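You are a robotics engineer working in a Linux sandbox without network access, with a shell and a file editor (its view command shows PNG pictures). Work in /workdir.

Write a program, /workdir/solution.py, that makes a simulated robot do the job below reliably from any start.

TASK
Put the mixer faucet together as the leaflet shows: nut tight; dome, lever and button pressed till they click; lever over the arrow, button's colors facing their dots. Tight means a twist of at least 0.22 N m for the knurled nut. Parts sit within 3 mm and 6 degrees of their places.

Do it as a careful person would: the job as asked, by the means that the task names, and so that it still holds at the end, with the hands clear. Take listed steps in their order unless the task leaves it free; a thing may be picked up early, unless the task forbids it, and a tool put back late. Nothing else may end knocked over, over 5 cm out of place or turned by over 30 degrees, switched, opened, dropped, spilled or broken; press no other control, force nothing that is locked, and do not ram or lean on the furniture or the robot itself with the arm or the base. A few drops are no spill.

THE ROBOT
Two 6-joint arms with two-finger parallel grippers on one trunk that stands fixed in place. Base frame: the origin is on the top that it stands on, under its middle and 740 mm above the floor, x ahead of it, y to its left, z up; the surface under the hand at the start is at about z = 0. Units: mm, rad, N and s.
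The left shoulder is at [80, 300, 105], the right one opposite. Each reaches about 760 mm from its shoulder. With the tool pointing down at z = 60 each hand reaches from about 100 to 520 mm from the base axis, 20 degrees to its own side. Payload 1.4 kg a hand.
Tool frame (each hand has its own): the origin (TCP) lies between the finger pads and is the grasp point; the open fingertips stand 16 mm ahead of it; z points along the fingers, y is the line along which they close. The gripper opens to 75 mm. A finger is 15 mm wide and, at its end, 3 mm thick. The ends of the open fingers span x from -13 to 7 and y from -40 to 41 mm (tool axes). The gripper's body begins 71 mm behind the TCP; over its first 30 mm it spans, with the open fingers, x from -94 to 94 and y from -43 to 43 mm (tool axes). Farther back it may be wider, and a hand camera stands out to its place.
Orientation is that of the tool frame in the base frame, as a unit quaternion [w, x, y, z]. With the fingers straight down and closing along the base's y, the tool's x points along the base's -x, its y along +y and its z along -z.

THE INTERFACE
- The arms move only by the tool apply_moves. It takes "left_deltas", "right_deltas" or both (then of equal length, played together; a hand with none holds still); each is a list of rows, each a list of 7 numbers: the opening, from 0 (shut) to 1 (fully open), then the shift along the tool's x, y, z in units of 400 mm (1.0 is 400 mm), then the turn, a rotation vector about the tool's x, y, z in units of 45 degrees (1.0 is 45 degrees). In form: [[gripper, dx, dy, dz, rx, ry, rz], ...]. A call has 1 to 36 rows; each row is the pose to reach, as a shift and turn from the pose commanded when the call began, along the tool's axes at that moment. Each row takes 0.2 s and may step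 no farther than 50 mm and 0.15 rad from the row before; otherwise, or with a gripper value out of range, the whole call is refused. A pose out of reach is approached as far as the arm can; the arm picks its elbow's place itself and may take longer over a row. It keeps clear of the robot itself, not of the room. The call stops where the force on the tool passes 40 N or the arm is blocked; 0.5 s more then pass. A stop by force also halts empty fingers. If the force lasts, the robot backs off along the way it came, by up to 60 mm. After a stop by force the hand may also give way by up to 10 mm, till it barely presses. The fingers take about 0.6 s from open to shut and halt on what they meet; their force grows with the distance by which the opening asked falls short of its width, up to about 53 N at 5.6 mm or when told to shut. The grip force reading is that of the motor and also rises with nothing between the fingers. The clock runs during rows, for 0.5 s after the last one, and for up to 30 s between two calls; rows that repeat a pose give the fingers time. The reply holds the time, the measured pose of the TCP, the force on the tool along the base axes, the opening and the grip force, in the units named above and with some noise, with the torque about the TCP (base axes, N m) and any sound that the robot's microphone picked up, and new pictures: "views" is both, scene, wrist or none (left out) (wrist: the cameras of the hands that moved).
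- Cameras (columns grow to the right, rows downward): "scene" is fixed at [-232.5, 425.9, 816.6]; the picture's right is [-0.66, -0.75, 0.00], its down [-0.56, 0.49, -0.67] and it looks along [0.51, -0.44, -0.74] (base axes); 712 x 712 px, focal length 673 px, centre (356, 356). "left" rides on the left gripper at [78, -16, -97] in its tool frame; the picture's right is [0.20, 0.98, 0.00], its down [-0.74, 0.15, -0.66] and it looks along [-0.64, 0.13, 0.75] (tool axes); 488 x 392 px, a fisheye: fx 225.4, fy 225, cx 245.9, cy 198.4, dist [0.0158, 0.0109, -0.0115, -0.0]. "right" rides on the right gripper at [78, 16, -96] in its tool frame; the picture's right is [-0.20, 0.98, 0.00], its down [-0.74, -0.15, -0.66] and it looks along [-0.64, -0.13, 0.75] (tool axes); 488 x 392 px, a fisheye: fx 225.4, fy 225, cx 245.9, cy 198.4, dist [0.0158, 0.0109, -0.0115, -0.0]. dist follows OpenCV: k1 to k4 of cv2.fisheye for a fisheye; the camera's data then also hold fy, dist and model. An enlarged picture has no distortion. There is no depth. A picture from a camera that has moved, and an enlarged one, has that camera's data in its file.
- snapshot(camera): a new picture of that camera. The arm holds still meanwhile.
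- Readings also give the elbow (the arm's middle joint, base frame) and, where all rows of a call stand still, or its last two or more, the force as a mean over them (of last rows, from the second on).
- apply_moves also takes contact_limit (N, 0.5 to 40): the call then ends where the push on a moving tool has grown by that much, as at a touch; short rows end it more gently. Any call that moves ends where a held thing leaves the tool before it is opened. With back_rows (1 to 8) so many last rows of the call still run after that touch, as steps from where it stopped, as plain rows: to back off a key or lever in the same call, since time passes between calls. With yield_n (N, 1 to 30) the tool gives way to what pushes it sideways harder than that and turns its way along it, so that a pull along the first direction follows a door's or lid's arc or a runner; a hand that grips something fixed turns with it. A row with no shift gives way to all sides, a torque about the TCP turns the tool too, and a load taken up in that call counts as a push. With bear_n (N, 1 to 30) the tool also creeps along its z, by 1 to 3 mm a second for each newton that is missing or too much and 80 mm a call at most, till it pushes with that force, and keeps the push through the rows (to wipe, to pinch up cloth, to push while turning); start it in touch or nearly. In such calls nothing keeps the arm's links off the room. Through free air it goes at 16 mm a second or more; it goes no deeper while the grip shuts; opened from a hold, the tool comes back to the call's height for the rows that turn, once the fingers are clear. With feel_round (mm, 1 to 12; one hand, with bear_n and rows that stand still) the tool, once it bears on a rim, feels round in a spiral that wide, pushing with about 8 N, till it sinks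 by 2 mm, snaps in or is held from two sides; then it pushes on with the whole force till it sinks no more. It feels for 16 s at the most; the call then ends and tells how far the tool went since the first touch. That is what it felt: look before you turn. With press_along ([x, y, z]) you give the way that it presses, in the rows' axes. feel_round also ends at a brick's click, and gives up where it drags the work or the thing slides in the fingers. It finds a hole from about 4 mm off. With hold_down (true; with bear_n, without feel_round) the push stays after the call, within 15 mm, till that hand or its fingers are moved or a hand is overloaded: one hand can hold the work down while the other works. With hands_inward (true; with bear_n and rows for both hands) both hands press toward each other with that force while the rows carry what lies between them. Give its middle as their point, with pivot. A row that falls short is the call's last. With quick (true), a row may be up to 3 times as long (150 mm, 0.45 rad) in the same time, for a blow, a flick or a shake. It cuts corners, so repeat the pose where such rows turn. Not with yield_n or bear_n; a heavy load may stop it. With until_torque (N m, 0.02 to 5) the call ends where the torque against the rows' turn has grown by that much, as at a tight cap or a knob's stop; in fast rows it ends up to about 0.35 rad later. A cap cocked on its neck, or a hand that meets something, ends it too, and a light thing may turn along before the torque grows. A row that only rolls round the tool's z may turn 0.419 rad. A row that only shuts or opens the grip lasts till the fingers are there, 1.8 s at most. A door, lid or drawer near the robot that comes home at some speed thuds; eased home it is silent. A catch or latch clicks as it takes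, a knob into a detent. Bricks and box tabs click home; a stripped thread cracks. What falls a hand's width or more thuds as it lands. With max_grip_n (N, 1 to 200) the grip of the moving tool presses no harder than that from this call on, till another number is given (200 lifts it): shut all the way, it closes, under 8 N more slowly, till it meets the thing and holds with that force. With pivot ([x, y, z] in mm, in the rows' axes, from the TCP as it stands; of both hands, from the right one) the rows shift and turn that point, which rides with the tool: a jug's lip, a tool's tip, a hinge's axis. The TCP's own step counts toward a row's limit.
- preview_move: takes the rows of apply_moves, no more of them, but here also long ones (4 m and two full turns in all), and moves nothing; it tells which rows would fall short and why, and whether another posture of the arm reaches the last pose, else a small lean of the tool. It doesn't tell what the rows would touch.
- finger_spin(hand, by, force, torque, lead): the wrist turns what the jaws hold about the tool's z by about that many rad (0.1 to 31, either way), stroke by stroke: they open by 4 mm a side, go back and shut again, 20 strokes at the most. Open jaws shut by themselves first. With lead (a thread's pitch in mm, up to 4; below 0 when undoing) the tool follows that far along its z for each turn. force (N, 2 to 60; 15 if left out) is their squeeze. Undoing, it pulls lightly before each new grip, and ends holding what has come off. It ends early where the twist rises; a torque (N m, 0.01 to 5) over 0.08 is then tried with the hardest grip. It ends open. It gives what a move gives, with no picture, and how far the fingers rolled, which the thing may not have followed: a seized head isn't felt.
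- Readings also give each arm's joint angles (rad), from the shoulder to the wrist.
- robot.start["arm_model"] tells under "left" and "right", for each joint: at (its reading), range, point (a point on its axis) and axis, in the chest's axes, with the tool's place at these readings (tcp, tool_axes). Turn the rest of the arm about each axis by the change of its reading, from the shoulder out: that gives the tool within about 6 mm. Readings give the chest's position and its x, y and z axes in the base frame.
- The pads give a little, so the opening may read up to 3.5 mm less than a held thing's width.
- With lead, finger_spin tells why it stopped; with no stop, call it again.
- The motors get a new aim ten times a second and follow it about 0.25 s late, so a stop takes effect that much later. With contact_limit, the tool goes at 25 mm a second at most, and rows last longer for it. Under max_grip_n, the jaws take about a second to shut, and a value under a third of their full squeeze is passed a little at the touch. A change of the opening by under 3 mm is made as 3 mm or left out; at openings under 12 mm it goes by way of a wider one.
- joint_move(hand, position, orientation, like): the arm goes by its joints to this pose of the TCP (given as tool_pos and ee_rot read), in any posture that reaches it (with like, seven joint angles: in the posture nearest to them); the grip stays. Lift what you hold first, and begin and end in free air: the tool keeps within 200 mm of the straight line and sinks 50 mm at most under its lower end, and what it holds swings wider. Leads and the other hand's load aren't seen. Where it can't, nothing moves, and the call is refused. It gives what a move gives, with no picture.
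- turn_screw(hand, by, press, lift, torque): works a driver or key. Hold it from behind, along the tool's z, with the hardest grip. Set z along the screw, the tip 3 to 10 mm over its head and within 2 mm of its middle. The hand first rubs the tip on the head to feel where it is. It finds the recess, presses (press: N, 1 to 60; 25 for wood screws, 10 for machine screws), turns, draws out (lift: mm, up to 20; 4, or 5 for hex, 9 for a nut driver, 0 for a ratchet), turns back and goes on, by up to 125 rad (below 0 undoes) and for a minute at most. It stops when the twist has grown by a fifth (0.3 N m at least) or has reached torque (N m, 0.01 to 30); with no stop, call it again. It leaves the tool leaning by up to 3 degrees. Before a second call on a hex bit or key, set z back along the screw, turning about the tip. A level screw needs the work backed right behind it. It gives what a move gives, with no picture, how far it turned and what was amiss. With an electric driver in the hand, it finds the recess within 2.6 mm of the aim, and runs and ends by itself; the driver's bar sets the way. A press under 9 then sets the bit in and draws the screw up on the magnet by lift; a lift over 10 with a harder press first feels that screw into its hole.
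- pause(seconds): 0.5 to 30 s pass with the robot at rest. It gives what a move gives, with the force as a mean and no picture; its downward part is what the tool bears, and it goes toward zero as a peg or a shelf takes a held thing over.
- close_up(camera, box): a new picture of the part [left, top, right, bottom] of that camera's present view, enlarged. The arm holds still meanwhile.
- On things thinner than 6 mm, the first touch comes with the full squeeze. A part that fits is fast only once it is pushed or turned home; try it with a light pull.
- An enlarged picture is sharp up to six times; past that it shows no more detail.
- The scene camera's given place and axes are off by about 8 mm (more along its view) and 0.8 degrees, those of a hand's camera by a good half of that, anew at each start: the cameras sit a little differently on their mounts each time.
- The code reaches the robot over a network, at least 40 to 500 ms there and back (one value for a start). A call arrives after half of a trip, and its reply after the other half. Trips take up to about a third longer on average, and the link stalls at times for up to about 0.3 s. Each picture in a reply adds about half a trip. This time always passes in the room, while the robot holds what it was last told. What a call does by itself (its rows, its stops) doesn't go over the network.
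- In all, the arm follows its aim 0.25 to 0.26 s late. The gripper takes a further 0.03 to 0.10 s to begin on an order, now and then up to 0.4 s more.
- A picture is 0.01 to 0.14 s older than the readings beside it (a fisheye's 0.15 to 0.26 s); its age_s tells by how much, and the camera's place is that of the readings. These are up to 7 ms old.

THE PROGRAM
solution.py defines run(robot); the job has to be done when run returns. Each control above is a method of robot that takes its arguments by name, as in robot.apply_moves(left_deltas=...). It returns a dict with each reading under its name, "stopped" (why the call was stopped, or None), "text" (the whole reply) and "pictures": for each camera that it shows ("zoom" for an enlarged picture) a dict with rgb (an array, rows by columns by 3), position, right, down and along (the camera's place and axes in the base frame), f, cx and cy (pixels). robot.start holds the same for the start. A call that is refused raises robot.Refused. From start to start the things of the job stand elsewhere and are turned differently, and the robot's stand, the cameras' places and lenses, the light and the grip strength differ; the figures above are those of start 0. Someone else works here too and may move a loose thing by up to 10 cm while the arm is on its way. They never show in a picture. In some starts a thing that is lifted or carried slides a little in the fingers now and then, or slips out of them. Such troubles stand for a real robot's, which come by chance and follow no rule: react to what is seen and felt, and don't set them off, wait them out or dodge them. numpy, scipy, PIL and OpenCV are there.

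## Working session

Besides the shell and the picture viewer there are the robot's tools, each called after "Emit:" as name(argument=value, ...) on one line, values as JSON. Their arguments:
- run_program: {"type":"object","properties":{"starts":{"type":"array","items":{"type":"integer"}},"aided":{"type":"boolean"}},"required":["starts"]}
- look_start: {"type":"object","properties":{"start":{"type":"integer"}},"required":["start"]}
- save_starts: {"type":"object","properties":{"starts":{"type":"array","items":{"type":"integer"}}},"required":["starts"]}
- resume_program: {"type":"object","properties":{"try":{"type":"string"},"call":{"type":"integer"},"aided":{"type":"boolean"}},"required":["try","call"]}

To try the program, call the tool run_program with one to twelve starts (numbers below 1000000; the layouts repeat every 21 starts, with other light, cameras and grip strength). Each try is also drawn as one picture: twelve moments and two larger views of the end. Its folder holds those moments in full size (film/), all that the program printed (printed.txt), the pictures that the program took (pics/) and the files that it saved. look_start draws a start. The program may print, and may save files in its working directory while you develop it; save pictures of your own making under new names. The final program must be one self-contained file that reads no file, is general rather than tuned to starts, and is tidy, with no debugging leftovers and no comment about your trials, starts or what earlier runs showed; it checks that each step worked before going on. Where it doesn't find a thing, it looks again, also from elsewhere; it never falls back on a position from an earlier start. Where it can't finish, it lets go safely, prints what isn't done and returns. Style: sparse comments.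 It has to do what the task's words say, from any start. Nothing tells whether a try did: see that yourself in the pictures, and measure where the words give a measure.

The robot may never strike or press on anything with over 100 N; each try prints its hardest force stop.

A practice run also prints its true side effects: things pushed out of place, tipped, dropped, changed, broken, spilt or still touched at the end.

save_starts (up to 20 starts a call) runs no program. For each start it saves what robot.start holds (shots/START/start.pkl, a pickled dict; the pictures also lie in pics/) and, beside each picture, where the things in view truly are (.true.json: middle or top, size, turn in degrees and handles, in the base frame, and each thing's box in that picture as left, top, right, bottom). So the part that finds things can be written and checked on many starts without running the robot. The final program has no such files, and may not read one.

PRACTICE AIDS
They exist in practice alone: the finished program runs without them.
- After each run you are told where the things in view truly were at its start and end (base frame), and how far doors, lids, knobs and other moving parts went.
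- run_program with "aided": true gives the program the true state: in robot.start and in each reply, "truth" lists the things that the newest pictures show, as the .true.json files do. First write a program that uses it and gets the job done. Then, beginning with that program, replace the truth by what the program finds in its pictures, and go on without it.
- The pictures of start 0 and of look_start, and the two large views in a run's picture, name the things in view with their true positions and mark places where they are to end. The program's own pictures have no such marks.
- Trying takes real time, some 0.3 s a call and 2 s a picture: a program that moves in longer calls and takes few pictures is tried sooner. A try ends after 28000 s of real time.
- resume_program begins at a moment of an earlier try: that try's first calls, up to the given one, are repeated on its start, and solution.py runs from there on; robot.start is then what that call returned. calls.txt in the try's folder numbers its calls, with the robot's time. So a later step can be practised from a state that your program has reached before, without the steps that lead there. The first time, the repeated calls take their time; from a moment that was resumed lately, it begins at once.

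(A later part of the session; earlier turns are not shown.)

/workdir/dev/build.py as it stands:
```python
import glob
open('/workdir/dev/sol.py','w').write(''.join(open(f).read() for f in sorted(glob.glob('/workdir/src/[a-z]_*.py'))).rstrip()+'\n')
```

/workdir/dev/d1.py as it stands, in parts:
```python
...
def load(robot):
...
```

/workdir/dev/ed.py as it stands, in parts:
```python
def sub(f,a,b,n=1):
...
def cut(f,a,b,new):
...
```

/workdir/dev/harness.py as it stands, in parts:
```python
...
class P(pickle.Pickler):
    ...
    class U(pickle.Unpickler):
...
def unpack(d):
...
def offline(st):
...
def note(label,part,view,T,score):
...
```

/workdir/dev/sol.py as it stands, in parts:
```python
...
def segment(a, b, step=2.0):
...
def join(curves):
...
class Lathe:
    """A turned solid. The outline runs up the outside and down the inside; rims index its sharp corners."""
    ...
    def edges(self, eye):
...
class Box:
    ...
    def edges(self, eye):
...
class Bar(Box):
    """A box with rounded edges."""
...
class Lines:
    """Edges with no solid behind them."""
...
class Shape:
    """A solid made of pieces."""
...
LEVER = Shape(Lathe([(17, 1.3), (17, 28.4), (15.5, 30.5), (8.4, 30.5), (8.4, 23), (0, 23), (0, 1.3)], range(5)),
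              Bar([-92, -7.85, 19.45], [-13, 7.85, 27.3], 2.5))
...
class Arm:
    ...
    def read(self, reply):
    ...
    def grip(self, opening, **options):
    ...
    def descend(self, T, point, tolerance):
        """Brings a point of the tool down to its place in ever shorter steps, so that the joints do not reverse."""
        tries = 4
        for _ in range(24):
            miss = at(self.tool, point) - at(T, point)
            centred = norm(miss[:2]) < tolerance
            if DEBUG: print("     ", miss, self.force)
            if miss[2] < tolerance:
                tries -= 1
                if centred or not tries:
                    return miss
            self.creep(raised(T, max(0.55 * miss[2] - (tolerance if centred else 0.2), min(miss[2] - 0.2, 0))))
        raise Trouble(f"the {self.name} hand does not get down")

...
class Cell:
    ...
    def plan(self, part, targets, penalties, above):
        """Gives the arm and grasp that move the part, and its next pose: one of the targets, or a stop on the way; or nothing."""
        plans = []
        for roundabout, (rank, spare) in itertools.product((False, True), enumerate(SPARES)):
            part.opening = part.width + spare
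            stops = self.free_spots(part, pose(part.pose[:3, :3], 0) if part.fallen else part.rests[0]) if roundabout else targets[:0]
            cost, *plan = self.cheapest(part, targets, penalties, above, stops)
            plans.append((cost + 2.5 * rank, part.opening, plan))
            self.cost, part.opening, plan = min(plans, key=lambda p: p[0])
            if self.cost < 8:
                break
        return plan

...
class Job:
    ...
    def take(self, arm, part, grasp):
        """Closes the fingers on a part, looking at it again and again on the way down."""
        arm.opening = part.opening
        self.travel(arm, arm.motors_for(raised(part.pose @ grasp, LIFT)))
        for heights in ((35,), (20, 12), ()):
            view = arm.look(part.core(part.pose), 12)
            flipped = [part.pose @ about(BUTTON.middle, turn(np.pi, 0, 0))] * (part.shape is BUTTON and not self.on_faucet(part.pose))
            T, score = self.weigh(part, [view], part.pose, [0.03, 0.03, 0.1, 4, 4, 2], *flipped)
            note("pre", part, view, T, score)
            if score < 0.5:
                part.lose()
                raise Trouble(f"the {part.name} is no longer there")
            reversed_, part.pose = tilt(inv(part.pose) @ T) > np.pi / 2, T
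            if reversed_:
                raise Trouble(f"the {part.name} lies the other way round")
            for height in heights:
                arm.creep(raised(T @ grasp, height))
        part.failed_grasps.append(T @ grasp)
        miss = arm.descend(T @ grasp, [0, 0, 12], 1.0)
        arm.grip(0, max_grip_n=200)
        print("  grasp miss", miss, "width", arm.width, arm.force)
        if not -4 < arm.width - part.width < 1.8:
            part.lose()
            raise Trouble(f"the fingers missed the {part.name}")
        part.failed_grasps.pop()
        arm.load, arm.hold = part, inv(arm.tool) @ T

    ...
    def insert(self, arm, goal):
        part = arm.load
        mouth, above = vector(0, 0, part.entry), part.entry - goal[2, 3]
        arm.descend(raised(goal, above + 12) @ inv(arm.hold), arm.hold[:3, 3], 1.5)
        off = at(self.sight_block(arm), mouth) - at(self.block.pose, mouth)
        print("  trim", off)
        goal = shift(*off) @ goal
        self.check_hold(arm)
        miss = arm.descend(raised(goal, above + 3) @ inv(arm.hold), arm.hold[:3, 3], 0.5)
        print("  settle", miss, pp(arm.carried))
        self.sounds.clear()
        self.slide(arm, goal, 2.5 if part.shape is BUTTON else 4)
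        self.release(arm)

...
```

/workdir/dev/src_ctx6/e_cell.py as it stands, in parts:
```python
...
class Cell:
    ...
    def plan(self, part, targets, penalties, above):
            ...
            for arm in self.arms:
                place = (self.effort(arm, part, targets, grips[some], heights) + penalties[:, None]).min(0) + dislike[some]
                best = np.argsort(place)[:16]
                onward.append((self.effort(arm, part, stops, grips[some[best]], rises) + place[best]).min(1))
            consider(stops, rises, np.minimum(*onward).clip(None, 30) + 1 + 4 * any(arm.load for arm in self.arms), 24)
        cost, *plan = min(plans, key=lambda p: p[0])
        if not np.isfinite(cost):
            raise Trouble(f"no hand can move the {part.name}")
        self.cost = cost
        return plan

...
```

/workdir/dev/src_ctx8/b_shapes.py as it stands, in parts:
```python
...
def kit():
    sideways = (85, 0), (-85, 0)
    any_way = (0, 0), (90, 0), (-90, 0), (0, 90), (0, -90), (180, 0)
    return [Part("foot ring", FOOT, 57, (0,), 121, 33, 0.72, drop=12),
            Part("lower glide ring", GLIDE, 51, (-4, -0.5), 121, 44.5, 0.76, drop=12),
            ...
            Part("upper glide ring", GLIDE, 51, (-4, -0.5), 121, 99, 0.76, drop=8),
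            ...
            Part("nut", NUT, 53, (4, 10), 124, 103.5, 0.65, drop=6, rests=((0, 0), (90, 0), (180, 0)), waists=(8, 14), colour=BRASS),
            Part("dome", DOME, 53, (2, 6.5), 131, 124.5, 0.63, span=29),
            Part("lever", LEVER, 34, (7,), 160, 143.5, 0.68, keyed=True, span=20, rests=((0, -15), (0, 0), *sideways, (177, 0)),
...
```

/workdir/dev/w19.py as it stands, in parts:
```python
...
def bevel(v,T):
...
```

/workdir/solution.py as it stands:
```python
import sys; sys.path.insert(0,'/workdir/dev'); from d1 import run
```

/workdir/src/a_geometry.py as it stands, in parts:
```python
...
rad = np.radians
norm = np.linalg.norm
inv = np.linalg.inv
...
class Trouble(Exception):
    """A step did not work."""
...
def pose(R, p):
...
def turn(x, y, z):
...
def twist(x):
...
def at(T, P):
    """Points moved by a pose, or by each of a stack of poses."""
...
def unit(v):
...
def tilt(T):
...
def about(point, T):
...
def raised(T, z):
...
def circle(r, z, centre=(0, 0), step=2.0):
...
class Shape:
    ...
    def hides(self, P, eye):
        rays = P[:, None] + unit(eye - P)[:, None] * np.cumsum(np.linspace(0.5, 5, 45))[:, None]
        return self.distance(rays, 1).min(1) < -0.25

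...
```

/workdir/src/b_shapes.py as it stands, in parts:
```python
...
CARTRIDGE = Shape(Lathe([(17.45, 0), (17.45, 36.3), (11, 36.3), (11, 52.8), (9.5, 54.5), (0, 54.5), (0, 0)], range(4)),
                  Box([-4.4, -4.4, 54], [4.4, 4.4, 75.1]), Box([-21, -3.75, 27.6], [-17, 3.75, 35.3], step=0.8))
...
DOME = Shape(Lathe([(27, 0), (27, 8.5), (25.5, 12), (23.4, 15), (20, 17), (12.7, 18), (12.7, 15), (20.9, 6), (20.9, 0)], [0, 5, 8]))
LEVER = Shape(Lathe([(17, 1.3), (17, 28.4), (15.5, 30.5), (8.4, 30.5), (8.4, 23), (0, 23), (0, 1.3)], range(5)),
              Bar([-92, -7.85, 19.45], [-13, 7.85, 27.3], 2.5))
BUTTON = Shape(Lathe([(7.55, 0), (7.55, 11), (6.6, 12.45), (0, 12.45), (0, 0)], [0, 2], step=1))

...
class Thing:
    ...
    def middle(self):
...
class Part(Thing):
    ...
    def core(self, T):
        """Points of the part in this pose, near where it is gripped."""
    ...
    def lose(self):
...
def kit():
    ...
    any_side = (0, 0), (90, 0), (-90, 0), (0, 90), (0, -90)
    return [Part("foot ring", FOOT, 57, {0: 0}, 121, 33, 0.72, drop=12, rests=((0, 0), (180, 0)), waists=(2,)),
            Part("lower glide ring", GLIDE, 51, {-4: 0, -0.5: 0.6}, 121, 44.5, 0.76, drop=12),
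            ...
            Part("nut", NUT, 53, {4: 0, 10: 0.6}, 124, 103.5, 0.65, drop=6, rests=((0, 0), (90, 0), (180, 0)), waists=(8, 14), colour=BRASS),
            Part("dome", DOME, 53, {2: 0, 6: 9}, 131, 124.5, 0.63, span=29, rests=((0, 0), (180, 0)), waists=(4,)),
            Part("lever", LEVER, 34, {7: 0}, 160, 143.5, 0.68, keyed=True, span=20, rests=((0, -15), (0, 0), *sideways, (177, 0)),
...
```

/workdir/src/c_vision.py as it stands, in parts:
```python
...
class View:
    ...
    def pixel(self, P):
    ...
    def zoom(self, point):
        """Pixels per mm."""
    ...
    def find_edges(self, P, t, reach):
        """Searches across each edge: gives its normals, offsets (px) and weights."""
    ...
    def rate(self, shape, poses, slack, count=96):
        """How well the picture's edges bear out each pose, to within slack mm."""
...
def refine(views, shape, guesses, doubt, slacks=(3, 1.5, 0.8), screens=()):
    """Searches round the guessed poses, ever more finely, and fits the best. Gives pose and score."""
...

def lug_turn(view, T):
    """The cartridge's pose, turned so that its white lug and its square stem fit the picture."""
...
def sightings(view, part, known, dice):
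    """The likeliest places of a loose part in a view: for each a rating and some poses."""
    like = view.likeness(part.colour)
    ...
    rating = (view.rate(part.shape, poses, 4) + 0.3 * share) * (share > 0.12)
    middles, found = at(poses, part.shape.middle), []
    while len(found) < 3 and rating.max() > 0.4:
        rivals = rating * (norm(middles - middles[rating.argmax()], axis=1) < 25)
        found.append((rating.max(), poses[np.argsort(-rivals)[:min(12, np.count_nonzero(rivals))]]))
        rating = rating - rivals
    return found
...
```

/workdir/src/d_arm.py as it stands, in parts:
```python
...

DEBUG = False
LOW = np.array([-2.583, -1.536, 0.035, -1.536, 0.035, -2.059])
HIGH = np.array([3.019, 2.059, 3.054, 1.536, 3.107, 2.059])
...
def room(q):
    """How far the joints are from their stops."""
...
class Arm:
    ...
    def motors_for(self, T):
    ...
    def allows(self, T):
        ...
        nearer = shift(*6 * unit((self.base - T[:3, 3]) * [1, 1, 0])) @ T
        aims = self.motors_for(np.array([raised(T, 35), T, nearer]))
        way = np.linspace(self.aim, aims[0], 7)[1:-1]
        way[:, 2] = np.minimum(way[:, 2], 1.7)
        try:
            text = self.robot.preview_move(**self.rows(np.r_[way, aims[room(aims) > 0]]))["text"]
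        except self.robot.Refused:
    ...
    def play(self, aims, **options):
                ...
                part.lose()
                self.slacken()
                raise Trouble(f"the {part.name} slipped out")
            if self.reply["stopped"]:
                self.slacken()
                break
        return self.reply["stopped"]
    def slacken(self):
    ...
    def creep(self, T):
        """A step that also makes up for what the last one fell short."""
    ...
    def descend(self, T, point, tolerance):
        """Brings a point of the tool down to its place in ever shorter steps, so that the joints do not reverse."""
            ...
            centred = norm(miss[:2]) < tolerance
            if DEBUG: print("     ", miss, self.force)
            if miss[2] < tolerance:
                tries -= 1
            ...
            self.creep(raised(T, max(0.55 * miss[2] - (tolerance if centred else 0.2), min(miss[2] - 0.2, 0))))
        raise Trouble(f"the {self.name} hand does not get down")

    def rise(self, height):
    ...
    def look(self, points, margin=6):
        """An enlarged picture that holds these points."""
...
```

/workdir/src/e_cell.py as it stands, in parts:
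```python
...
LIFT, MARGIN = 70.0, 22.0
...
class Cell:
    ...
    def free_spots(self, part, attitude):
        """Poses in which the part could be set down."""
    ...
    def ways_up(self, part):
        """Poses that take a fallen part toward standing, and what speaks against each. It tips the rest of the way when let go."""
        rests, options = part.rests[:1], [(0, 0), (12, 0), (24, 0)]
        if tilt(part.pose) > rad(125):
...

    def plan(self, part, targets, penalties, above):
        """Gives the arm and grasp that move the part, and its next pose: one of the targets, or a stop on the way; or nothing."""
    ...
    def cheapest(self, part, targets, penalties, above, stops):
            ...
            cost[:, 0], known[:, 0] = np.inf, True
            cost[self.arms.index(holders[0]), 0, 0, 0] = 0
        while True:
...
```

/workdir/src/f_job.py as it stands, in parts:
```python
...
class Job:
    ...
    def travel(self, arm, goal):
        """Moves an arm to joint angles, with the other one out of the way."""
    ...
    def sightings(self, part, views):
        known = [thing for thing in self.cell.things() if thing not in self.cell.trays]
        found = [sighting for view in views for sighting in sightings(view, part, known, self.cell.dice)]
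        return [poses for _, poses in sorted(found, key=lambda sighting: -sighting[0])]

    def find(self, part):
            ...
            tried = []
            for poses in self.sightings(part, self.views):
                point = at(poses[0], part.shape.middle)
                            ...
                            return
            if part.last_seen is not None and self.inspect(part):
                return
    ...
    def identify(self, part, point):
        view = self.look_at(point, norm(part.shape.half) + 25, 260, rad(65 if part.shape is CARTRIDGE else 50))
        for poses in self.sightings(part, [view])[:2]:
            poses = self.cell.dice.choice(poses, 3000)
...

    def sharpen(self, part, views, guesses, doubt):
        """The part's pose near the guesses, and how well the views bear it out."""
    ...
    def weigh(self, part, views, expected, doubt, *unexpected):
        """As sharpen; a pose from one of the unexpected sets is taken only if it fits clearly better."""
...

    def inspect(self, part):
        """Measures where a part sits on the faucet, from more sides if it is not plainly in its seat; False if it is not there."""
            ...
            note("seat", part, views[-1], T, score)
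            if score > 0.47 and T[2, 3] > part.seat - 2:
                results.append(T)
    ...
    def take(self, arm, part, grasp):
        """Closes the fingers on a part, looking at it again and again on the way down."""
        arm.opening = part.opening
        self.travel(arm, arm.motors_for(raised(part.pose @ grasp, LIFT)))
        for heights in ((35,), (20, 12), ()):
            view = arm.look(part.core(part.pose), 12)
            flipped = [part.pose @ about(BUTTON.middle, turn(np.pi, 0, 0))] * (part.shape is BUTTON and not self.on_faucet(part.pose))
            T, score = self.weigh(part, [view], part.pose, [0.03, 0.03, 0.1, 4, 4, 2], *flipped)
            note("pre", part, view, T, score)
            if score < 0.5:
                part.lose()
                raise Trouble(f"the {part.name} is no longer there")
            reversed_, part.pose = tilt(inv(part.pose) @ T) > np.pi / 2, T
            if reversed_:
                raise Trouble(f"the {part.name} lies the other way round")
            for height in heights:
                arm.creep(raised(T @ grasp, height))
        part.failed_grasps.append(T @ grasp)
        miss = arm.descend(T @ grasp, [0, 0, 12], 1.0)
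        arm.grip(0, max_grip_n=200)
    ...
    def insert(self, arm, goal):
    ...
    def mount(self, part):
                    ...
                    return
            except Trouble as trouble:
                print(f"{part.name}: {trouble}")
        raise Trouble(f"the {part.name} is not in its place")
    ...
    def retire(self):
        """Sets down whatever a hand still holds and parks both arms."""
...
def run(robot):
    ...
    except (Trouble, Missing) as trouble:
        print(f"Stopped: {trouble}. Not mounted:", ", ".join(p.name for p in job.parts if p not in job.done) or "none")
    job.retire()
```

```bash
cd /workdir/dev; cp -r ../src src_ctx10; cat > /tmp/e.py <<'EOF'
import sys; sys.path.insert(0,'/workdir/dev')
from ed import *
sub('src/a_geometry.py','np.linspace(0.5, 5, 45)','np.linspace(0.4, 8, 48)')
sub('src/b_shapes.py',', 0.72, drop=12, rests=((0, 0), (180, 0)), waists=(2,)),',', 0.72, drop=12),')
sub('src/b_shapes.py',', span=29, rests=((0, 0), (180, 0)), waists=(4,)),',', span=29),')
sub('src/c_vision.py','def lug_turn(view, T):','''def button_end(view, T):
    """The button's pose, the right way up: its foot has a sharp rim where its head has a bevel."""
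    flip = about(BUTTON.middle, turn(np.pi, 0, 0))
    if at(inv(T), view.eye)[2] < BUTTON.middle[2]:
        T, _ = refine([view], BUTTON, T @ flip, [0.03] * 3 + [1.5] * 3, (1.5, 0.8))
    P, t = circle(7.55, 11.4, step=0.5)
    near = P[:, :2] @ unit(at(inv(T), view.eye)[:2]) > 3.5
    _, _, rim = view.find_edges(at(T, P[near]), t[near] @ T[:3, :3].T, max(0.3 * view.zoom(T[:3, 3]), 1.5))
    return T @ flip if rim.mean() > 0.75 else T


def lug_turn(view, T):''')
sub('src/c_vision.py','''    """The likeliest places of a loose part in a view: for each a rating and some poses."""''','''    """The likeliest places and attitudes of a loose part in a view: for each a rating and some poses."""''')
sub('src/c_vision.py','''    middles, found = at(poses, part.shape.middle), []
    while len(found) < 3 and rating.max() > 0.4:
        rivals = rating * (norm(middles - middles[rating.argmax()], axis=1) < 25)
''','''    middles, found = at(poses, part.shape.middle), []
    while len(found) < 6 and rating.max() > 0.4:
        best = rating.argmax()
        rivals = rating * (norm(middles - middles[best], axis=1) < 25) * (abs(tilt(poses) - tilt(poses[best])) < 0.7)
''')
sub('src/d_arm.py','''        aims = self.motors_for(np.array([raised(T, 35), T, nearer]))
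''','''        aims = self.motors_for(np.array([raised(T, 35), T, nearer]))
        aims = aims[room(aims) > 0]
''')
sub('src/d_arm.py','np.r_[way, aims[room(aims) > 0]]','np.r_[way, aims]')
sub('src/d_arm.py','''            if DEBUG: print("     ", miss, self.force)
''','')
sub('src/d_arm.py','''DEBUG = False
''','')
sub('src/d_arm.py','''        raise Trouble(f"the {self.name} hand does not get down")
''','''        self.slacken()
        if norm(miss) > 8:
            raise Trouble(f"the {self.name} hand does not get down")
        return miss
''')
sub('src/e_cell.py','cost[self.arms.index(holders[0]), 0, 0, 0] = 0','cost[self.arms.index(holders[0]), 0, 0, 0] = 0.1')
cut('src/e_cell.py','''        rests, options = part.rests[:1], [(0, 0), (12, 0), (24, 0)]''','    def plan(','''        sides = [rest for rest in part.rests if abs(rest[2, 2]) < 0.3 and tilt(part.pose) > rad(125)]
        poses, penalties = [], []
        for rest, tip in itertools.product(sides or part.rests[:1], (0, 12, 24)):
            axis = unit(np.cross(part.pose[2, :3], rest[2, :3]) + [1e-6, 0, 0])
            poses.append(self.free_spots(part, rest @ turn(*rad(tip) * axis)))
            penalties += [tip / 8] * len(poses[-1])
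        return np.concatenate(poses), np.array(penalties)

''')
sub('src/f_job.py','''        found = [sighting for view in views for sighting in sightings(view, part, known, self.cell.dice)]
        return [poses for _, poses in sorted(found, key=lambda sighting: -sighting[0])]
''','''        found = [sighting for view in views for sighting in sightings(view, part, known, self.cell.dice)]
        return sorted(found, key=lambda sighting: -sighting[0])
''')
sub('src/f_job.py','for poses in self.sightings(part, self.views):','for _, poses in self.sightings(part, self.views):')
sub('src/f_job.py','if part.last_seen is not None and self.inspect(part):','if part.last_seen is not None and self.inspect(part, 0.62 - 0.05 * attempt):')
cut('src/f_job.py','''        for poses in self.sightings(part, [view])[:2]:''','    def sharpen(','''        found, best = self.sightings(part, [view])[:4], part.clear
        for rating, poses in found:
            if part.pose is not None and rating < found[0][0] - 0.12:
                break
            poses = self.cell.dice.choice(poses, 3000)
            propped = poses @ about(part.shape.middle, twist((self.cell.dice.normal(size=(3000, 6)) * [0.25, 0.25, 0.25, 3, 3, 3]).T))
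            T, score = self.weigh(part, [view], poses, [0.08, 0.08, 0.1, 2.5, 2.5, 4], propped)
            score = (score + view.rate(part.shape, T[None], 1.2)[0]) / 2
            note("find", part, view, T, score)
            if score > best:
                best = score + 0.02
                part.pose = lug_turn(view, T) if part.shape is CARTRIDGE else button_end(view, T) if part.shape is BUTTON else T
        return part.pose is not None

''')
sub('src/f_job.py','def inspect(self, part):','def inspect(self, part, least=0.47):')
sub('src/f_job.py','if score > 0.47 and T[2, 3] > part.seat - 2:','if score > least and T[2, 3] > part.seat - 2:')
cut('src/f_job.py','''        arm.opening = part.opening
        self.travel(arm, arm.motors_for(raised(part.pose @ grasp, LIFT)))''','        miss = arm.descend(T @ grasp','''        arm.opening = part.opening
        part.failed_grasps.append(part.pose @ grasp)
        self.travel(arm, arm.motors_for(raised(part.pose @ grasp, LIFT)))
        for heights in ((35,), (20, 12), ()):
            view = arm.look(part.core(part.pose), 12)
            T, score = self.sharpen(part, [view], part.pose, [0.03, 0.03, 0.1, 4, 4, 2])
            note("pre", part, view, T, score)
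            if score < 0.5:
                part.lose()
                raise Trouble(f"the {part.name} is no longer there")
            part.pose = T
            for height in heights:
                arm.creep(raised(T @ grasp, height))
''')
sub('src/f_job.py','''            except Trouble as trouble:
                print(f"{part.name}: {trouble}")''','''            except (Trouble, ValueError) as trouble:
                print(f"{part.name}: {trouble}")''')
sub('src/f_job.py','''or "none")
    job.retire()''','''or "none")
    finally:
        job.retire()''')
EOF
python3 /tmp/e.py && python3 build.py && cat > w20.py <<'EOF'
"""identify on stored find views of the drop test"""
from harness import *
import io,contextlib
for f in sys.argv[1:]:
    d=pickle.load(open('/workdir/runs/'+f+'.pkl','rb')); name=d[1]
    st=int(f.split('start')[1].split('/')[0]); job=offline(st); part=[p for p in job.parts if p.name==name][0]
    for p in job.parts: p.pose=None
    v=unpack(d[2]); job.look_at=lambda *a:v; res=[]
    sol.note=lambda l,p,v,T,s:res.append((T,round(float(s),2)))
    t=time.time()
    with contextlib.redirect_stdout(io.StringIO()): ok=job.identify(part,d[3][:3,3])
    print(f,name[:10],round(float(d[4]),2),int(np.degrees(tilt(d[3]))),'->',ok and int(np.degrees(tilt(part.pose))),[(s,int(norm((T-d[3])[:3,3])),int(np.degrees(tilt(T)))) for T,s in res],round(time.time()-t),flush=True)
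EOF
grep -h "find #.* button" ../runs/041_start{26,35}/log.txt | head -20 | cut -c1-100; python3 w20.py 041_start26/v_062 041_start40/v_010 041_start31/v_017 041_start35/v_047
```

```text
  find #105 button: [-109.94 -131.01    1.31] yaw 120.6 tilt 1.2 score 0.75
  find #113 button: [ -20.3  -208.96    4.99] yaw 80.3 tilt 0.3 score 0.76
no truth foot ring
041_start26/v_062 lever 0.7 171 -> 171 [(0.7, 0, 171), (0.71, 28, 14)] 3
041_start40/v_010 lever 0.73 177 -> 0 [(0.76, 3, 179), (0.83, 33, 0), (0.7, 29, 82)] 4
041_start31/v_017 lever 0.8 177 -> 177 [(0.79, 0, 177), (0.56, 24, 13)] 3
041_start35/v_047 lever 0.79 14 -> 14 [(0.79, 0, 14), (0.74, 30, 166)] 3
```

```bash
cd /workdir/dev; python3 w8.py 041_start26/v_062 041_start26/v_064 041_start31/v_017; grep -n "button" ../runs/041_start26/log.txt | grep "find\|FOUND" | cut -c1-150;  grep -n "button" ../runs/041_start35/log.txt | grep "find\|FOUND" | cut -c1-150 | head
```

```text
041_start26/v_062 0.61 0.7 [-134.72   -3.46   34.19] yaw 32.3 tilt 170.9
041_start26/v_064 0.81 0.84 [-131.02   -1.03    3.36] yaw 34.7 tilt 14.2
041_start31/v_017 0.76 0.8 [-153.7  -355.57   28.73] yaw 113.4 tilt 177.9
226:  find #105 button: [-109.94 -131.01    1.31] yaw 120.6 tilt 1.2 score 0.75
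227:FOUND button [-109.94 -131.01    1.31] yaw 120.6 tilt 1.2 [([205.0, -144.0, 7.0], 30.0, 180)]
247:  find #113 button: [ -20.3  -208.96    4.99] yaw 80.3 tilt 0.3 score 0.76
248:FOUND button [ -20.3  -208.96    4.99] yaw 80.3 tilt 0.3 [([295.0, -221.0, 11.0], -10.0, 180)]
16:FOUND button [ -1.15   2.21 170.48] yaw -93.9 tilt 46.6 [([76.0, -87.0, 7.0], 74.0, 180)]
34:FOUND button [ -1.1   -2.6  184.34] yaw 75.6 tilt 50.2 [([76.0, -87.0, 7.0], 74.0, 180)]
43:FOUND button [ -4.71   6.07 172.31] yaw -79.3 tilt 47.9 [([76.0, -87.0, 7.0], 74.0, 180)]
58:FOUND button [ -7.59  -1.71 179.47] yaw 117.9 tilt 48.4 [([76.0, -87.0, 7.0], 74.0, 180)]
66:FOUND button [ -8.67  -0.43 173.4 ] yaw 62.7 tilt 47.4 [([76.0, -87.0, 7.0], 74.0, 180)]
```

View /tmp/m.jpg

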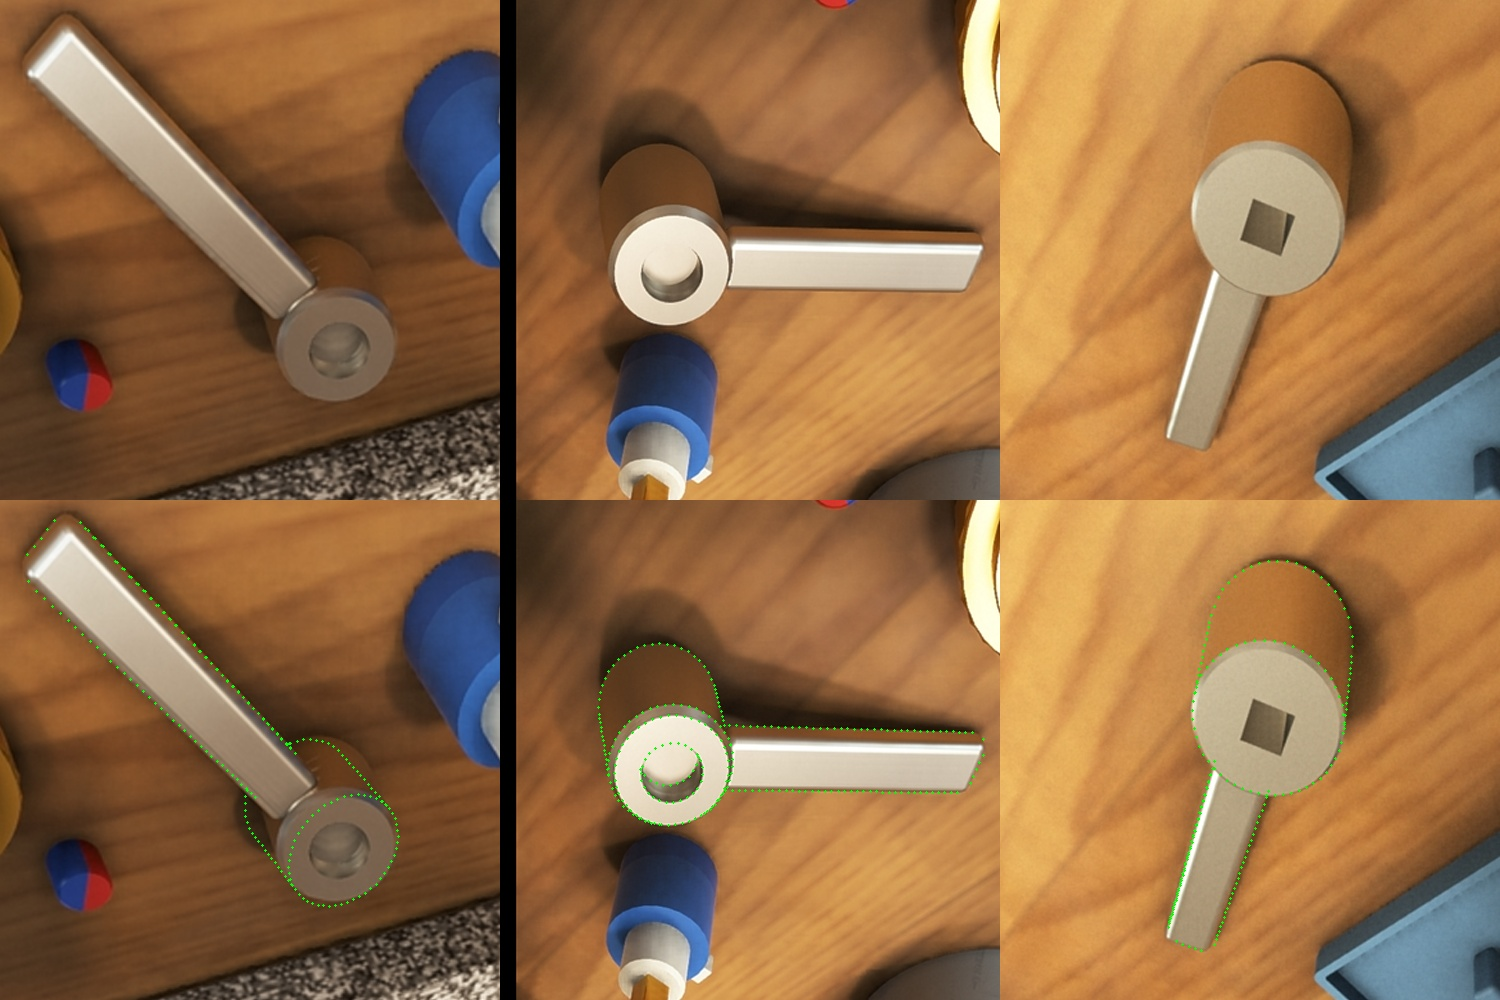

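```bash
cd /workdir/dev; cat > w21.py <<'EOF'
from harness import *
sq=np.array([[4.5,4.5,0],[-4.5,4.5,0],[-4.5,-4.5,0],[4.5,-4.5,0]])
def mk(z0,b,rims):
    return Shape(Lathe([(17-b,z0),(17,z0+b),(17, 28.4), (15.5, 30.5), (8.4, 30.5), (8.4, 23), (0, 23), (0, z0)], rims),
              Bar([-92, -7.85, 19.45], [-13, 7.85, 27.3], 2.5),Lines(*(segment(sq[i-1]+[0,0,z0],sq[i]+[0,0,z0],1) for i in range(4))))
S=[LEVER,mk(0,1.5,range(6)),mk(0,1.5,[0,2,3,4,5]),mk(-.5,1.5,[0,2,3,4,5]),mk(.4,1.5,[0,2,3,4,5])]
R=[];D=[]
for f in sorted(glob.glob('/workdir/runs/03[69]*/v_*.pkl'))+['/workdir/runs/041_start31/v_%03d.pkl'%i for i in range(17,25)]:
    d=pickle.load(open(f,'rb'))
    if d[1]!='lever' or d[4]<.6 or d[0]=='seat': continue
    v=unpack(d[2]); T=d[3]
    r=[refine([v],s,T,[.03,.03,.05,2,2,2],(1.5,.8)) for s in S]
    if '041' in f: print(f[14:],[(round(s,2),U[2,3].round(1)) for U,s in r])
    else: R.append([s for U,s in r]); D.append([(U-r[0][0])[:3,3] for U,s in r])
print(len(R),np.mean(R,0),np.min(R,0)); print(np.median(D,0))
EOF
time python3 w21.py | sed 's/np.float64//g'
```

```text
041_start31/v_017.pkl [(0.75, (28.8)), (0.64, (30.2)), (0.66, (30.6)), (0.65, (29.2)), (0.63, (29.4))]
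041_start31/v_018.pkl [(0.7, (24.2)), (0.56, (24.4)), (0.55, (29.1)), (0.55, (28.2)), (0.53, (26.4))]
041_start31/v_019.pkl [(0.68, (22.2)), (0.55, (31.5)), (0.56, (35.2)), (0.54, (31.3)), (0.58, (32.7))]
041_start31/v_020.pkl [(0.69, (25.0)), (0.59, (31.7)), (0.57, (32.8)), (0.55, (31.0)), (0.54, (32.3))]
041_start31/v_021.pkl [(0.72, (21.2)), (0.55, (28.0)), (0.57, (26.7)), (0.59, (24.7)), (0.59, (25.0))]
041_start31/v_022.pkl [(0.65, (21.5)), (0.49, (23.3)), (0.59, (30.0)), (0.56, (24.3)), (0.48, (25.5))]
041_start31/v_023.pkl [(0.71, (23.5)), (0.52, (27.0)), (0.56, (26.8)), (0.54, (26.2)), (0.51, (25.7))]
041_start31/v_024.pkl [(0.89, (94.2)), (0.7, (94.2)), (0.77, (94.1)), (0.78, (93.9)), (0.76, (94.4))]
124 [0.85 0.84 0.85 0.84 0.84] [0.66 0.48 0.63 0.63 0.56]
[[ 0.    0.    0.  ]
 [ 0.08  0.04  0.17]
 [ 0.09  0.05  0.17]
 [-0.1  -0.04 -0.18]
 [ 0.08  0.13  0.41]]
real	3m46.893s
user	3m40.700s
sys	0m3.347s
```

```bash
cd /workdir/dev; cat > w21.py <<'EOF'
from harness import *
def mk(z0,b,rims,h):
    sq=np.array([[h,h,0],[-h,h,0],[-h,-h,0],[h,-h,0]])
    return Shape(Lathe([(17-b,z0),(17,z0+b),(17, 28.4), (15.5, 30.5), (8.4, 30.5), (8.4, 23), (0, 23), (0, z0)], rims),
              Bar([-92, -7.85, 19.45], [-13, 7.85, 27.3], 2.5),Lines(*(segment(sq[i-1]+[0,0,z0],sq[i]+[0,0,z0],1) for i in range(4))))
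S=[mk(0,1.5,[0,2,3,4,5],h) for h in (4.7,5,5.3)]
out=[]
for f in ['/workdir/runs/041_start31/v_%03d.pkl'%i for i in (17,18,20,22,24)]:
    d=pickle.load(open(f,'rb'))
    v=unpack(d[2]); T=d[3]
    r=[refine([v],s,T,[.03,.03,.05,2,2,2],(1.5,.8)) for s in S]
    print(f[14:],[(round(s,2),U[2,3].round(1)) for U,s in r])
    T=r[1][0]
    uv=v.pixel(at(T,S[1].skin)); c=uv.mean(0); r=np.ptp(uv,axis=0).max()*.55; z=500/(2*r)
    M=np.array([[z,0,250-z*c[0]],[0,z,250-z*c[1]]]); im=cv2.warpAffine(v.rgb,M,(500,500),flags=cv2.INTER_CUBIC); im2=im.copy()
    for u in v.pixel(at(T,S[1].edges(at(inv(T),v.eye))[0])): cv2.circle(im2,tuple(np.round(M@[*u,1]).astype(int).tolist()),1,(0,255,0),-1)
    out.append(np.vstack([im,im2]))
cv2.imwrite('/tmp/m.jpg',np.hstack(out[:3])[...,::-1])
EOF
time python3 w21.py | sed 's/np.float64//g'
```

```text
041_start31/v_017.pkl [(0.66, (29.9)), (0.67, (28.8)), (0.61, (27.8))]
041_start31/v_018.pkl [(0.51, (27.9)), (0.59, (33.4)), (0.54, (24.4))]
041_start31/v_020.pkl [(0.6, (31.4)), (0.56, (31.8)), (0.57, (29.1))]
041_start31/v_022.pkl [(0.53, (30.2)), (0.62, (28.9)), (0.5, (21.3))]
041_start31/v_024.pkl [(0.82, (94.2)), (0.77, (94.1)), (0.72, (93.7))]
real	0m7.421s
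user	0m7.115s
sys	0m0.291s
```

View /tmp/m.jpg

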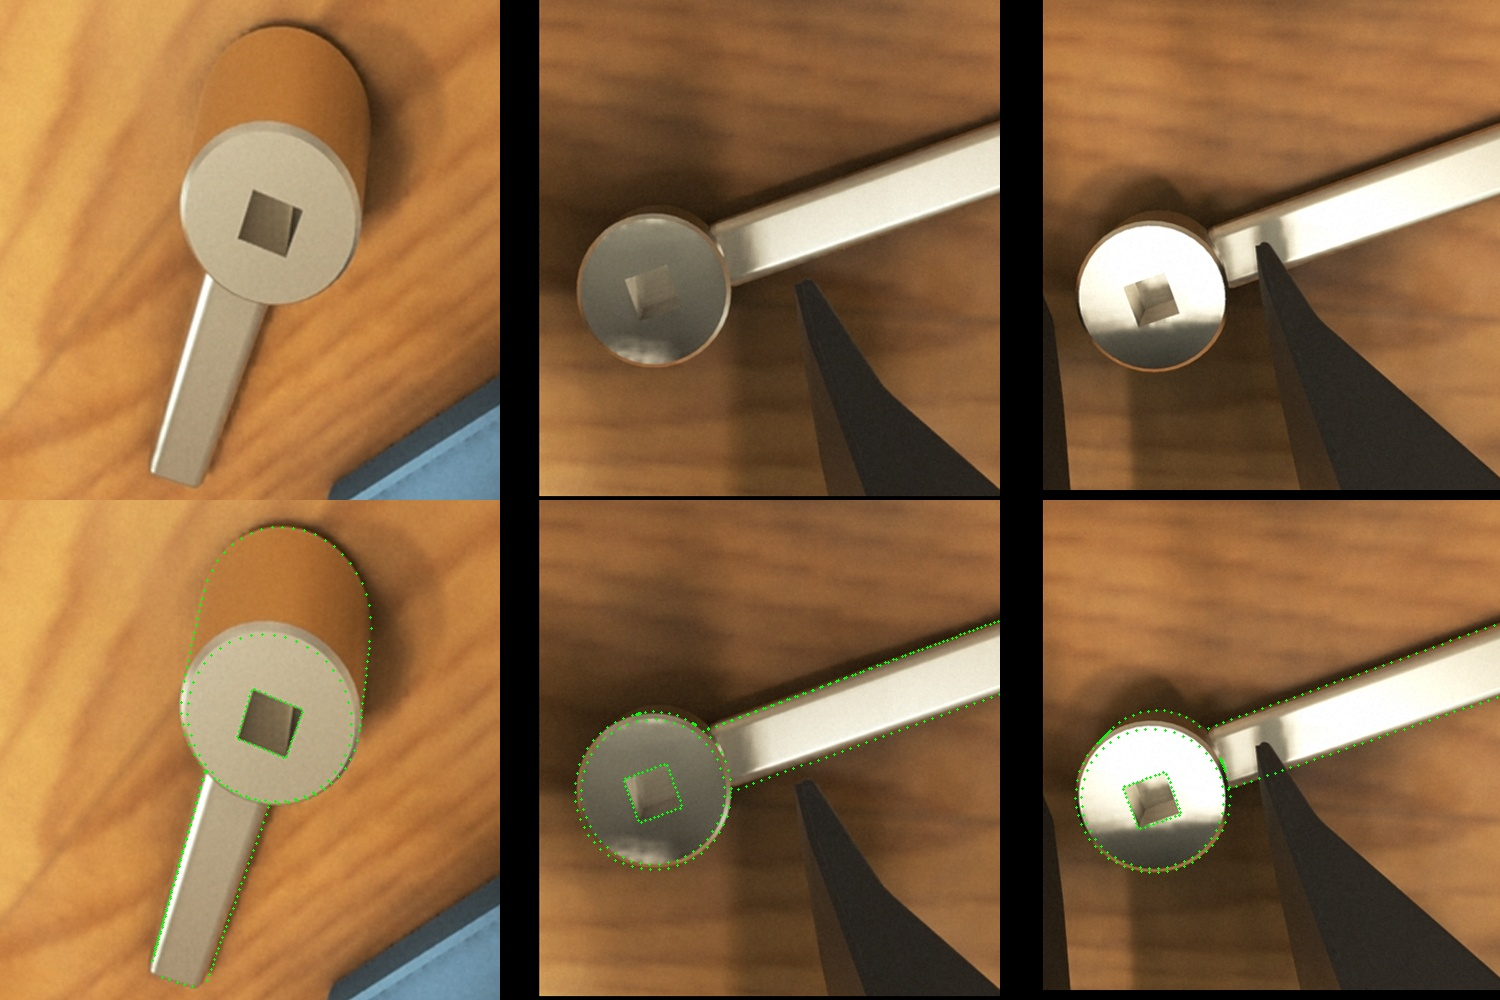

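```bash
cd /workdir/dev; sed -i 's/^S=.*/S=[mk(.3,1,range(6),4.6),mk(.3,1,[0,2,3,4,5],4.6),mk(0,1,[0,2,3,4,5],4.6),mk(.3,.8,[0,2,3,4,5],4.6)]/' w21.py; python3 w21.py | sed 's/np.float64//g'
```

```text
041_start31/v_017.pkl [(0.77, (28.5)), (0.73, (29.8)), (0.72, (29.5)), (0.73, (28.0))]
041_start31/v_018.pkl [(0.65, (29.5)), (0.66, (31.0)), (0.62, (29.5)), (0.6, (27.3))]
041_start31/v_020.pkl [(0.74, (31.0)), (0.7, (30.6)), (0.71, (31.0)), (0.69, (30.2))]
041_start31/v_022.pkl [(0.67, (28.7)), (0.53, (25.7)), (0.6, (24.9)), (0.6, (25.6))]
041_start31/v_024.pkl [(0.83, (94.1)), (0.82, (94.1)), (0.82, (94.0)), (0.8, (94.2))]
```

```bash
cd /workdir/dev; cat > /tmp/e.py <<'EOF'
import sys; sys.path.insert(0,'/workdir/dev')
from ed import *
cut('src/b_shapes.py','LEVER = Shape(','BUTTON = Shape','''SOCKET = np.array([[4.6, 4.6, 0.3], [-4.6, 4.6, 0.3], [-4.6, -4.6, 0.3], [4.6, -4.6, 0.3]])
LEVER = Shape(Lathe([(16, 0.3), (17, 1.3), (17, 28.4), (15.5, 30.5), (8.4, 30.5), (8.4, 23), (0, 23), (0, 0.3)], range(6)),
              Bar([-92, -7.85, 19.45], [-13, 7.85, 27.3], 2.5), Lines(*(segment(SOCKET[i - 1], SOCKET[i], 1) for i in range(4))))
''')
EOF
python3 /tmp/e.py; python3 build.py; python3 w20.py 041_start26/v_062 041_start40/v_010 041_start31/v_017 041_start35/v_047 041_start26/v_105 041_start26/v_113 &
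cat > w22.py <<'EOF'
from harness import *
R=[];D=[];B=[]
for f in sorted(glob.glob('/workdir/runs/03[369]*/v_*.pkl')+glob.glob('/workdir/runs/041*/v_*.pkl')):
    d=pickle.load(open(f,'rb'))
    if d[1]=='button' and d[0]=='find' and d[4]>.66:
        v=unpack(d[2]); B.append((f[14:-4],int(np.degrees(tilt(d[3]))),int(np.degrees(tilt(button_end(v,d[3]))))))
    if d[1]!='lever' or d[4]<.6 or '039' not in f: continue
    v=unpack(d[2]); T=d[3]
    U,s=refine([v],LEVER,T,[.03,.03,.05,2,2,2],(1.5,.8)); R.append((d[4],s))
print(len(R),np.mean(R,0),np.min(R,0)); print(len(B),[b for b in B if b[2]>30])
EOF
python3 w22.py; wait
```

```text
no truth foot ring
041_start26/v_062 lever 0.7 171 -> 15 [(0.72, 28, 15), (0.61, 0, 169)] 5
041_start40/v_010 lever 0.73 177 -> 2 [(0.78, 28, 2), (0.64, 19, 82), (0.66, 1, 174), (0.52, 46, 82)] 6
041_start31/v_017 lever 0.8 177 -> 177 [(0.8, 0, 177), (0.56, 25, 14)] 4
041_start35/v_047 lever 0.79 14 -> 14 [(0.79, 0, 14)] 3
no truth foot ring
041_start26/v_105 button 0.75 1 -> 179 [(0.71, 0, 0), (0.7, 19, 137)] 3
no truth foot ring
041_start26/v_113 button 0.76 0 -> 179 [(0.77, 1, 0)] 3
53 [0.71 0.84] [0.62 0.73]
39 [('041_start26/v_105', 1, 178), ('041_start26/v_113', 0, 179)]
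```

```bash
cd /workdir/dev; cat > /tmp/e.py <<'EOF'
import sys,re; sys.path.insert(0,'/workdir/dev')
from ed import *
sub('src/f_job.py','''        miss = arm.descend(T @ grasp, [0, 0, 12], 1.0)
        arm.grip(0, max_grip_n=200)
        print("  grasp miss", miss, "width", arm.width, arm.force)''','''        arm.descend(T @ grasp, [0, 0, 12], 1.0)
        arm.grip(0, max_grip_n=200)
        print("  grasp miss", at(arm.tool, [0, 0, 12]) - at(T @ grasp, [0, 0, 12]), "width", arm.width, arm.force)''')
sub('src/f_job.py','''        miss = arm.descend(raised(goal, above + 3) @ inv(arm.hold), arm.hold[:3, 3], 0.5)
        print("  settle", miss, pp(arm.carried))''','''        arm.descend(raised(goal, above + 3) @ inv(arm.hold), arm.hold[:3, 3], 0.5)
        print("  settle", (arm.carried - raised(goal, above + 3))[:3, 3], pp(arm.carried))''')
sub('src/d_arm.py','''                if centred or not tries:
                    return miss''','''                if centred or not tries:
                    return''')
sub('src/d_arm.py','''does not get down")
        return miss
''','''does not get down")
''')
sub('src/e_cell.py','''            self.cost, part.opening, plan = min(plans, key=lambda p: p[0])
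            if self.cost < 8:''','''            cost, part.opening, plan = min(plans, key=lambda p: p[0])
            self.cost = cost
            if cost < 8:''')
s=open('/workdir/src/f_job.py').read()
s=re.sub(r'(?m)^(\s*(note\(|note_trays\(|checkpoint\(|print\("  |if rivals: print|print\(part\.name, arm).*)$',r'\1  #D',s)
open('/workdir/src/f_job.py','w').write(s)
sub('src/e_cell.py','self.cost = cost','self.cost = cost  #D')
EOF
python3 /tmp/e.py; cat > build.py <<'EOF'
import glob,sys
s=''.join(open(f).read() for f in sorted(glob.glob('/workdir/src/[a-z]_*.py'))).rstrip()+'\n'
open('/workdir/dev/sol.py','w').write(s)
final=''.join(l for l in s.splitlines(True) if not l.rstrip().endswith('#D'))
open('/workdir/dev/final.py','w').write(final)
mode=(sys.argv+[''])[1]
if mode=='final': open('/workdir/solution.py','w').write(final)
elif mode: open('/workdir/solution.py','w').write(f"import sys; sys.path.insert(0,'/workdir/dev')\nfrom {mode} import run\n")
EOF
python3 build.py final; grep -n "print\|note\|checkpoint" ../solution.py | cut -c1-150; python3 -m pyflakes ../solution.py 2>&1 | head; python3 -c "import final"
```

```text
1346:            print(f"{arm.name} arm calibrated to {arm.calibrate(*zip(*own)):.1f} mm")
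1740:            print(f"The {part.name} does not click.")
1751:                print(f"{part.name}: {trouble}")
1794:        print("The faucet is assembled.")
1796:        print(f"Stopped: {trouble}. Not mounted:", ", ".join(p.name for p in job.parts if p not in job.done) or "none")
python3.13: No module named pyflakes
```

Emit:
run_program(starts=[50])

```text
start 50: the program ran to its end; ended at 1360 s after 645 calls; force stops 0; side effects: none; picture: runs/042_start50/film.png
truly, at the start (base frame, mm): foot ring middle [148.0, 479.0, 6.0], turned -2.0 degrees; glide ring middle [297.0, 483.0, 15.0], turned -94.0 degrees; glide ring middle [291.0, 396.0, 15.0], turned -94.0 degrees; swivel spout middle [376.0, 405.0, 57.0], turned 176.0 degrees; valve cartridge middle [338.0, -151.0, 42.0], turned -52.0 degrees; knurled nut middle [369.0, -216.0, 18.0], turned -88.0 degrees; dome cover middle [386.0, -318.0, 13.0], turned 34.0 degrees; faucet lever middle [286.0, -271.0, 19.0], turned 2.0 degrees; hot and cold button middle [255.0, -160.0, 11.0], turned 66.0 degrees; parts tray middle [327.0, -217.0, 11.0], turned -88.0 degrees; parts tray middle [333.0, 393.0, 37.0], turned -94.0 degrees; faucet block middle [315.0, 87.0, 61.0], turned -90.0 degrees; leaflet middle [553.0, 40.0, 133.0], turned -93.0 degrees
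truly, at the end (base frame, mm): foot ring middle [315.0, 87.0, 38.0], turned -141.0 degrees; glide ring middle [315.0, 87.0, 46.0], turned -150.0 degrees; glide ring middle [315.0, 87.0, 101.0], turned -104.0 degrees; swivel spout middle [255.0, 88.0, 100.0], turned -91.0 degrees; knurled nut middle [315.0, 87.0, 118.0], turned -45.0 degrees; dome cover middle [315.0, 87.0, 134.0], turned 108.0 degrees; faucet lever middle [278.0, 86.0, 159.0], turned -88.0 degrees; hot and cold button middle [315.0, 87.0, 174.0], turned -91.0 degrees; parts tray middle [333.0, 393.0, 37.0], turned -94.0 degrees; parts tray middle [327.0, -217.0, 11.0], turned -88.0 degrees; faucet block middle [315.0, 87.0, 61.0], turned -90.0 degrees
left arm calibrated to 0.4 mm
right arm calibrated to 0.7 mm
foot ring: the foot ring is no longer there
The faucet is assembled.
```

View /workdir/runs/042_start50/film.png

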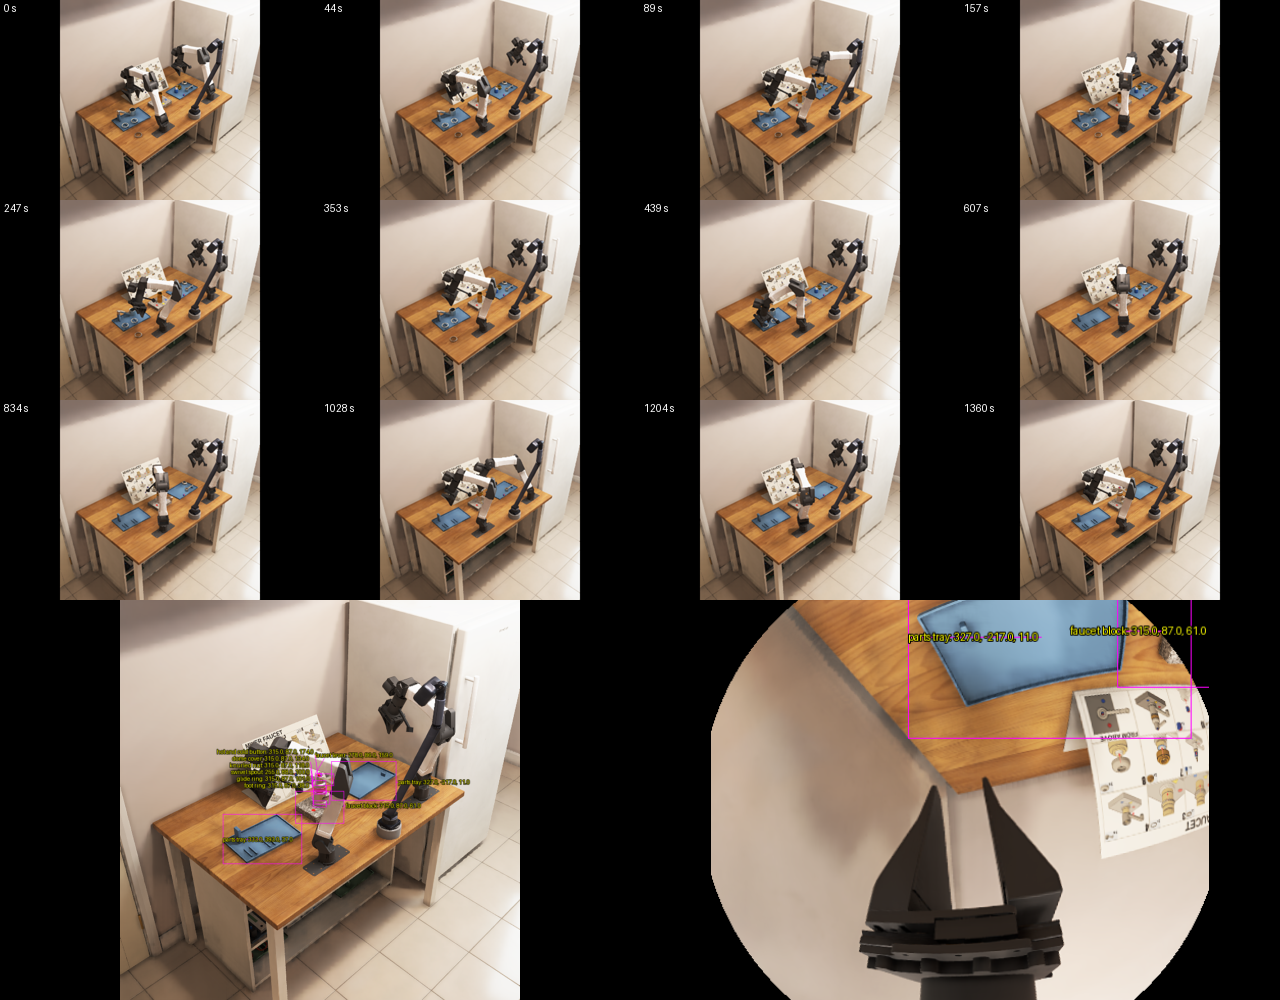

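```bash
cd /workdir; ls runs/042_start50 | head -20; cat runs/042_start50/printed.txt | head -30; tail -5 runs/042_start50/calls.txt | cut -c1-200
```

```text
calls.txt
film
film.png
pics
printed.txt
solution.py
left arm calibrated to 0.4 mm
right arm calibrated to 0.7 mm
foot ring: the foot ring is no longer there
The faucet is assembled.
641 1352.1 s apply_moves
642 1352.3 s close_up
643 1352.9 s close_up
644 1356.0 s apply_moves
645 1360.0 s apply_moves
```

```bash
cd /workdir/dev; python3 build.py full; cat ../solution.py
```

```text
import sys; sys.path.insert(0,'/workdir/dev')
from full import run
```

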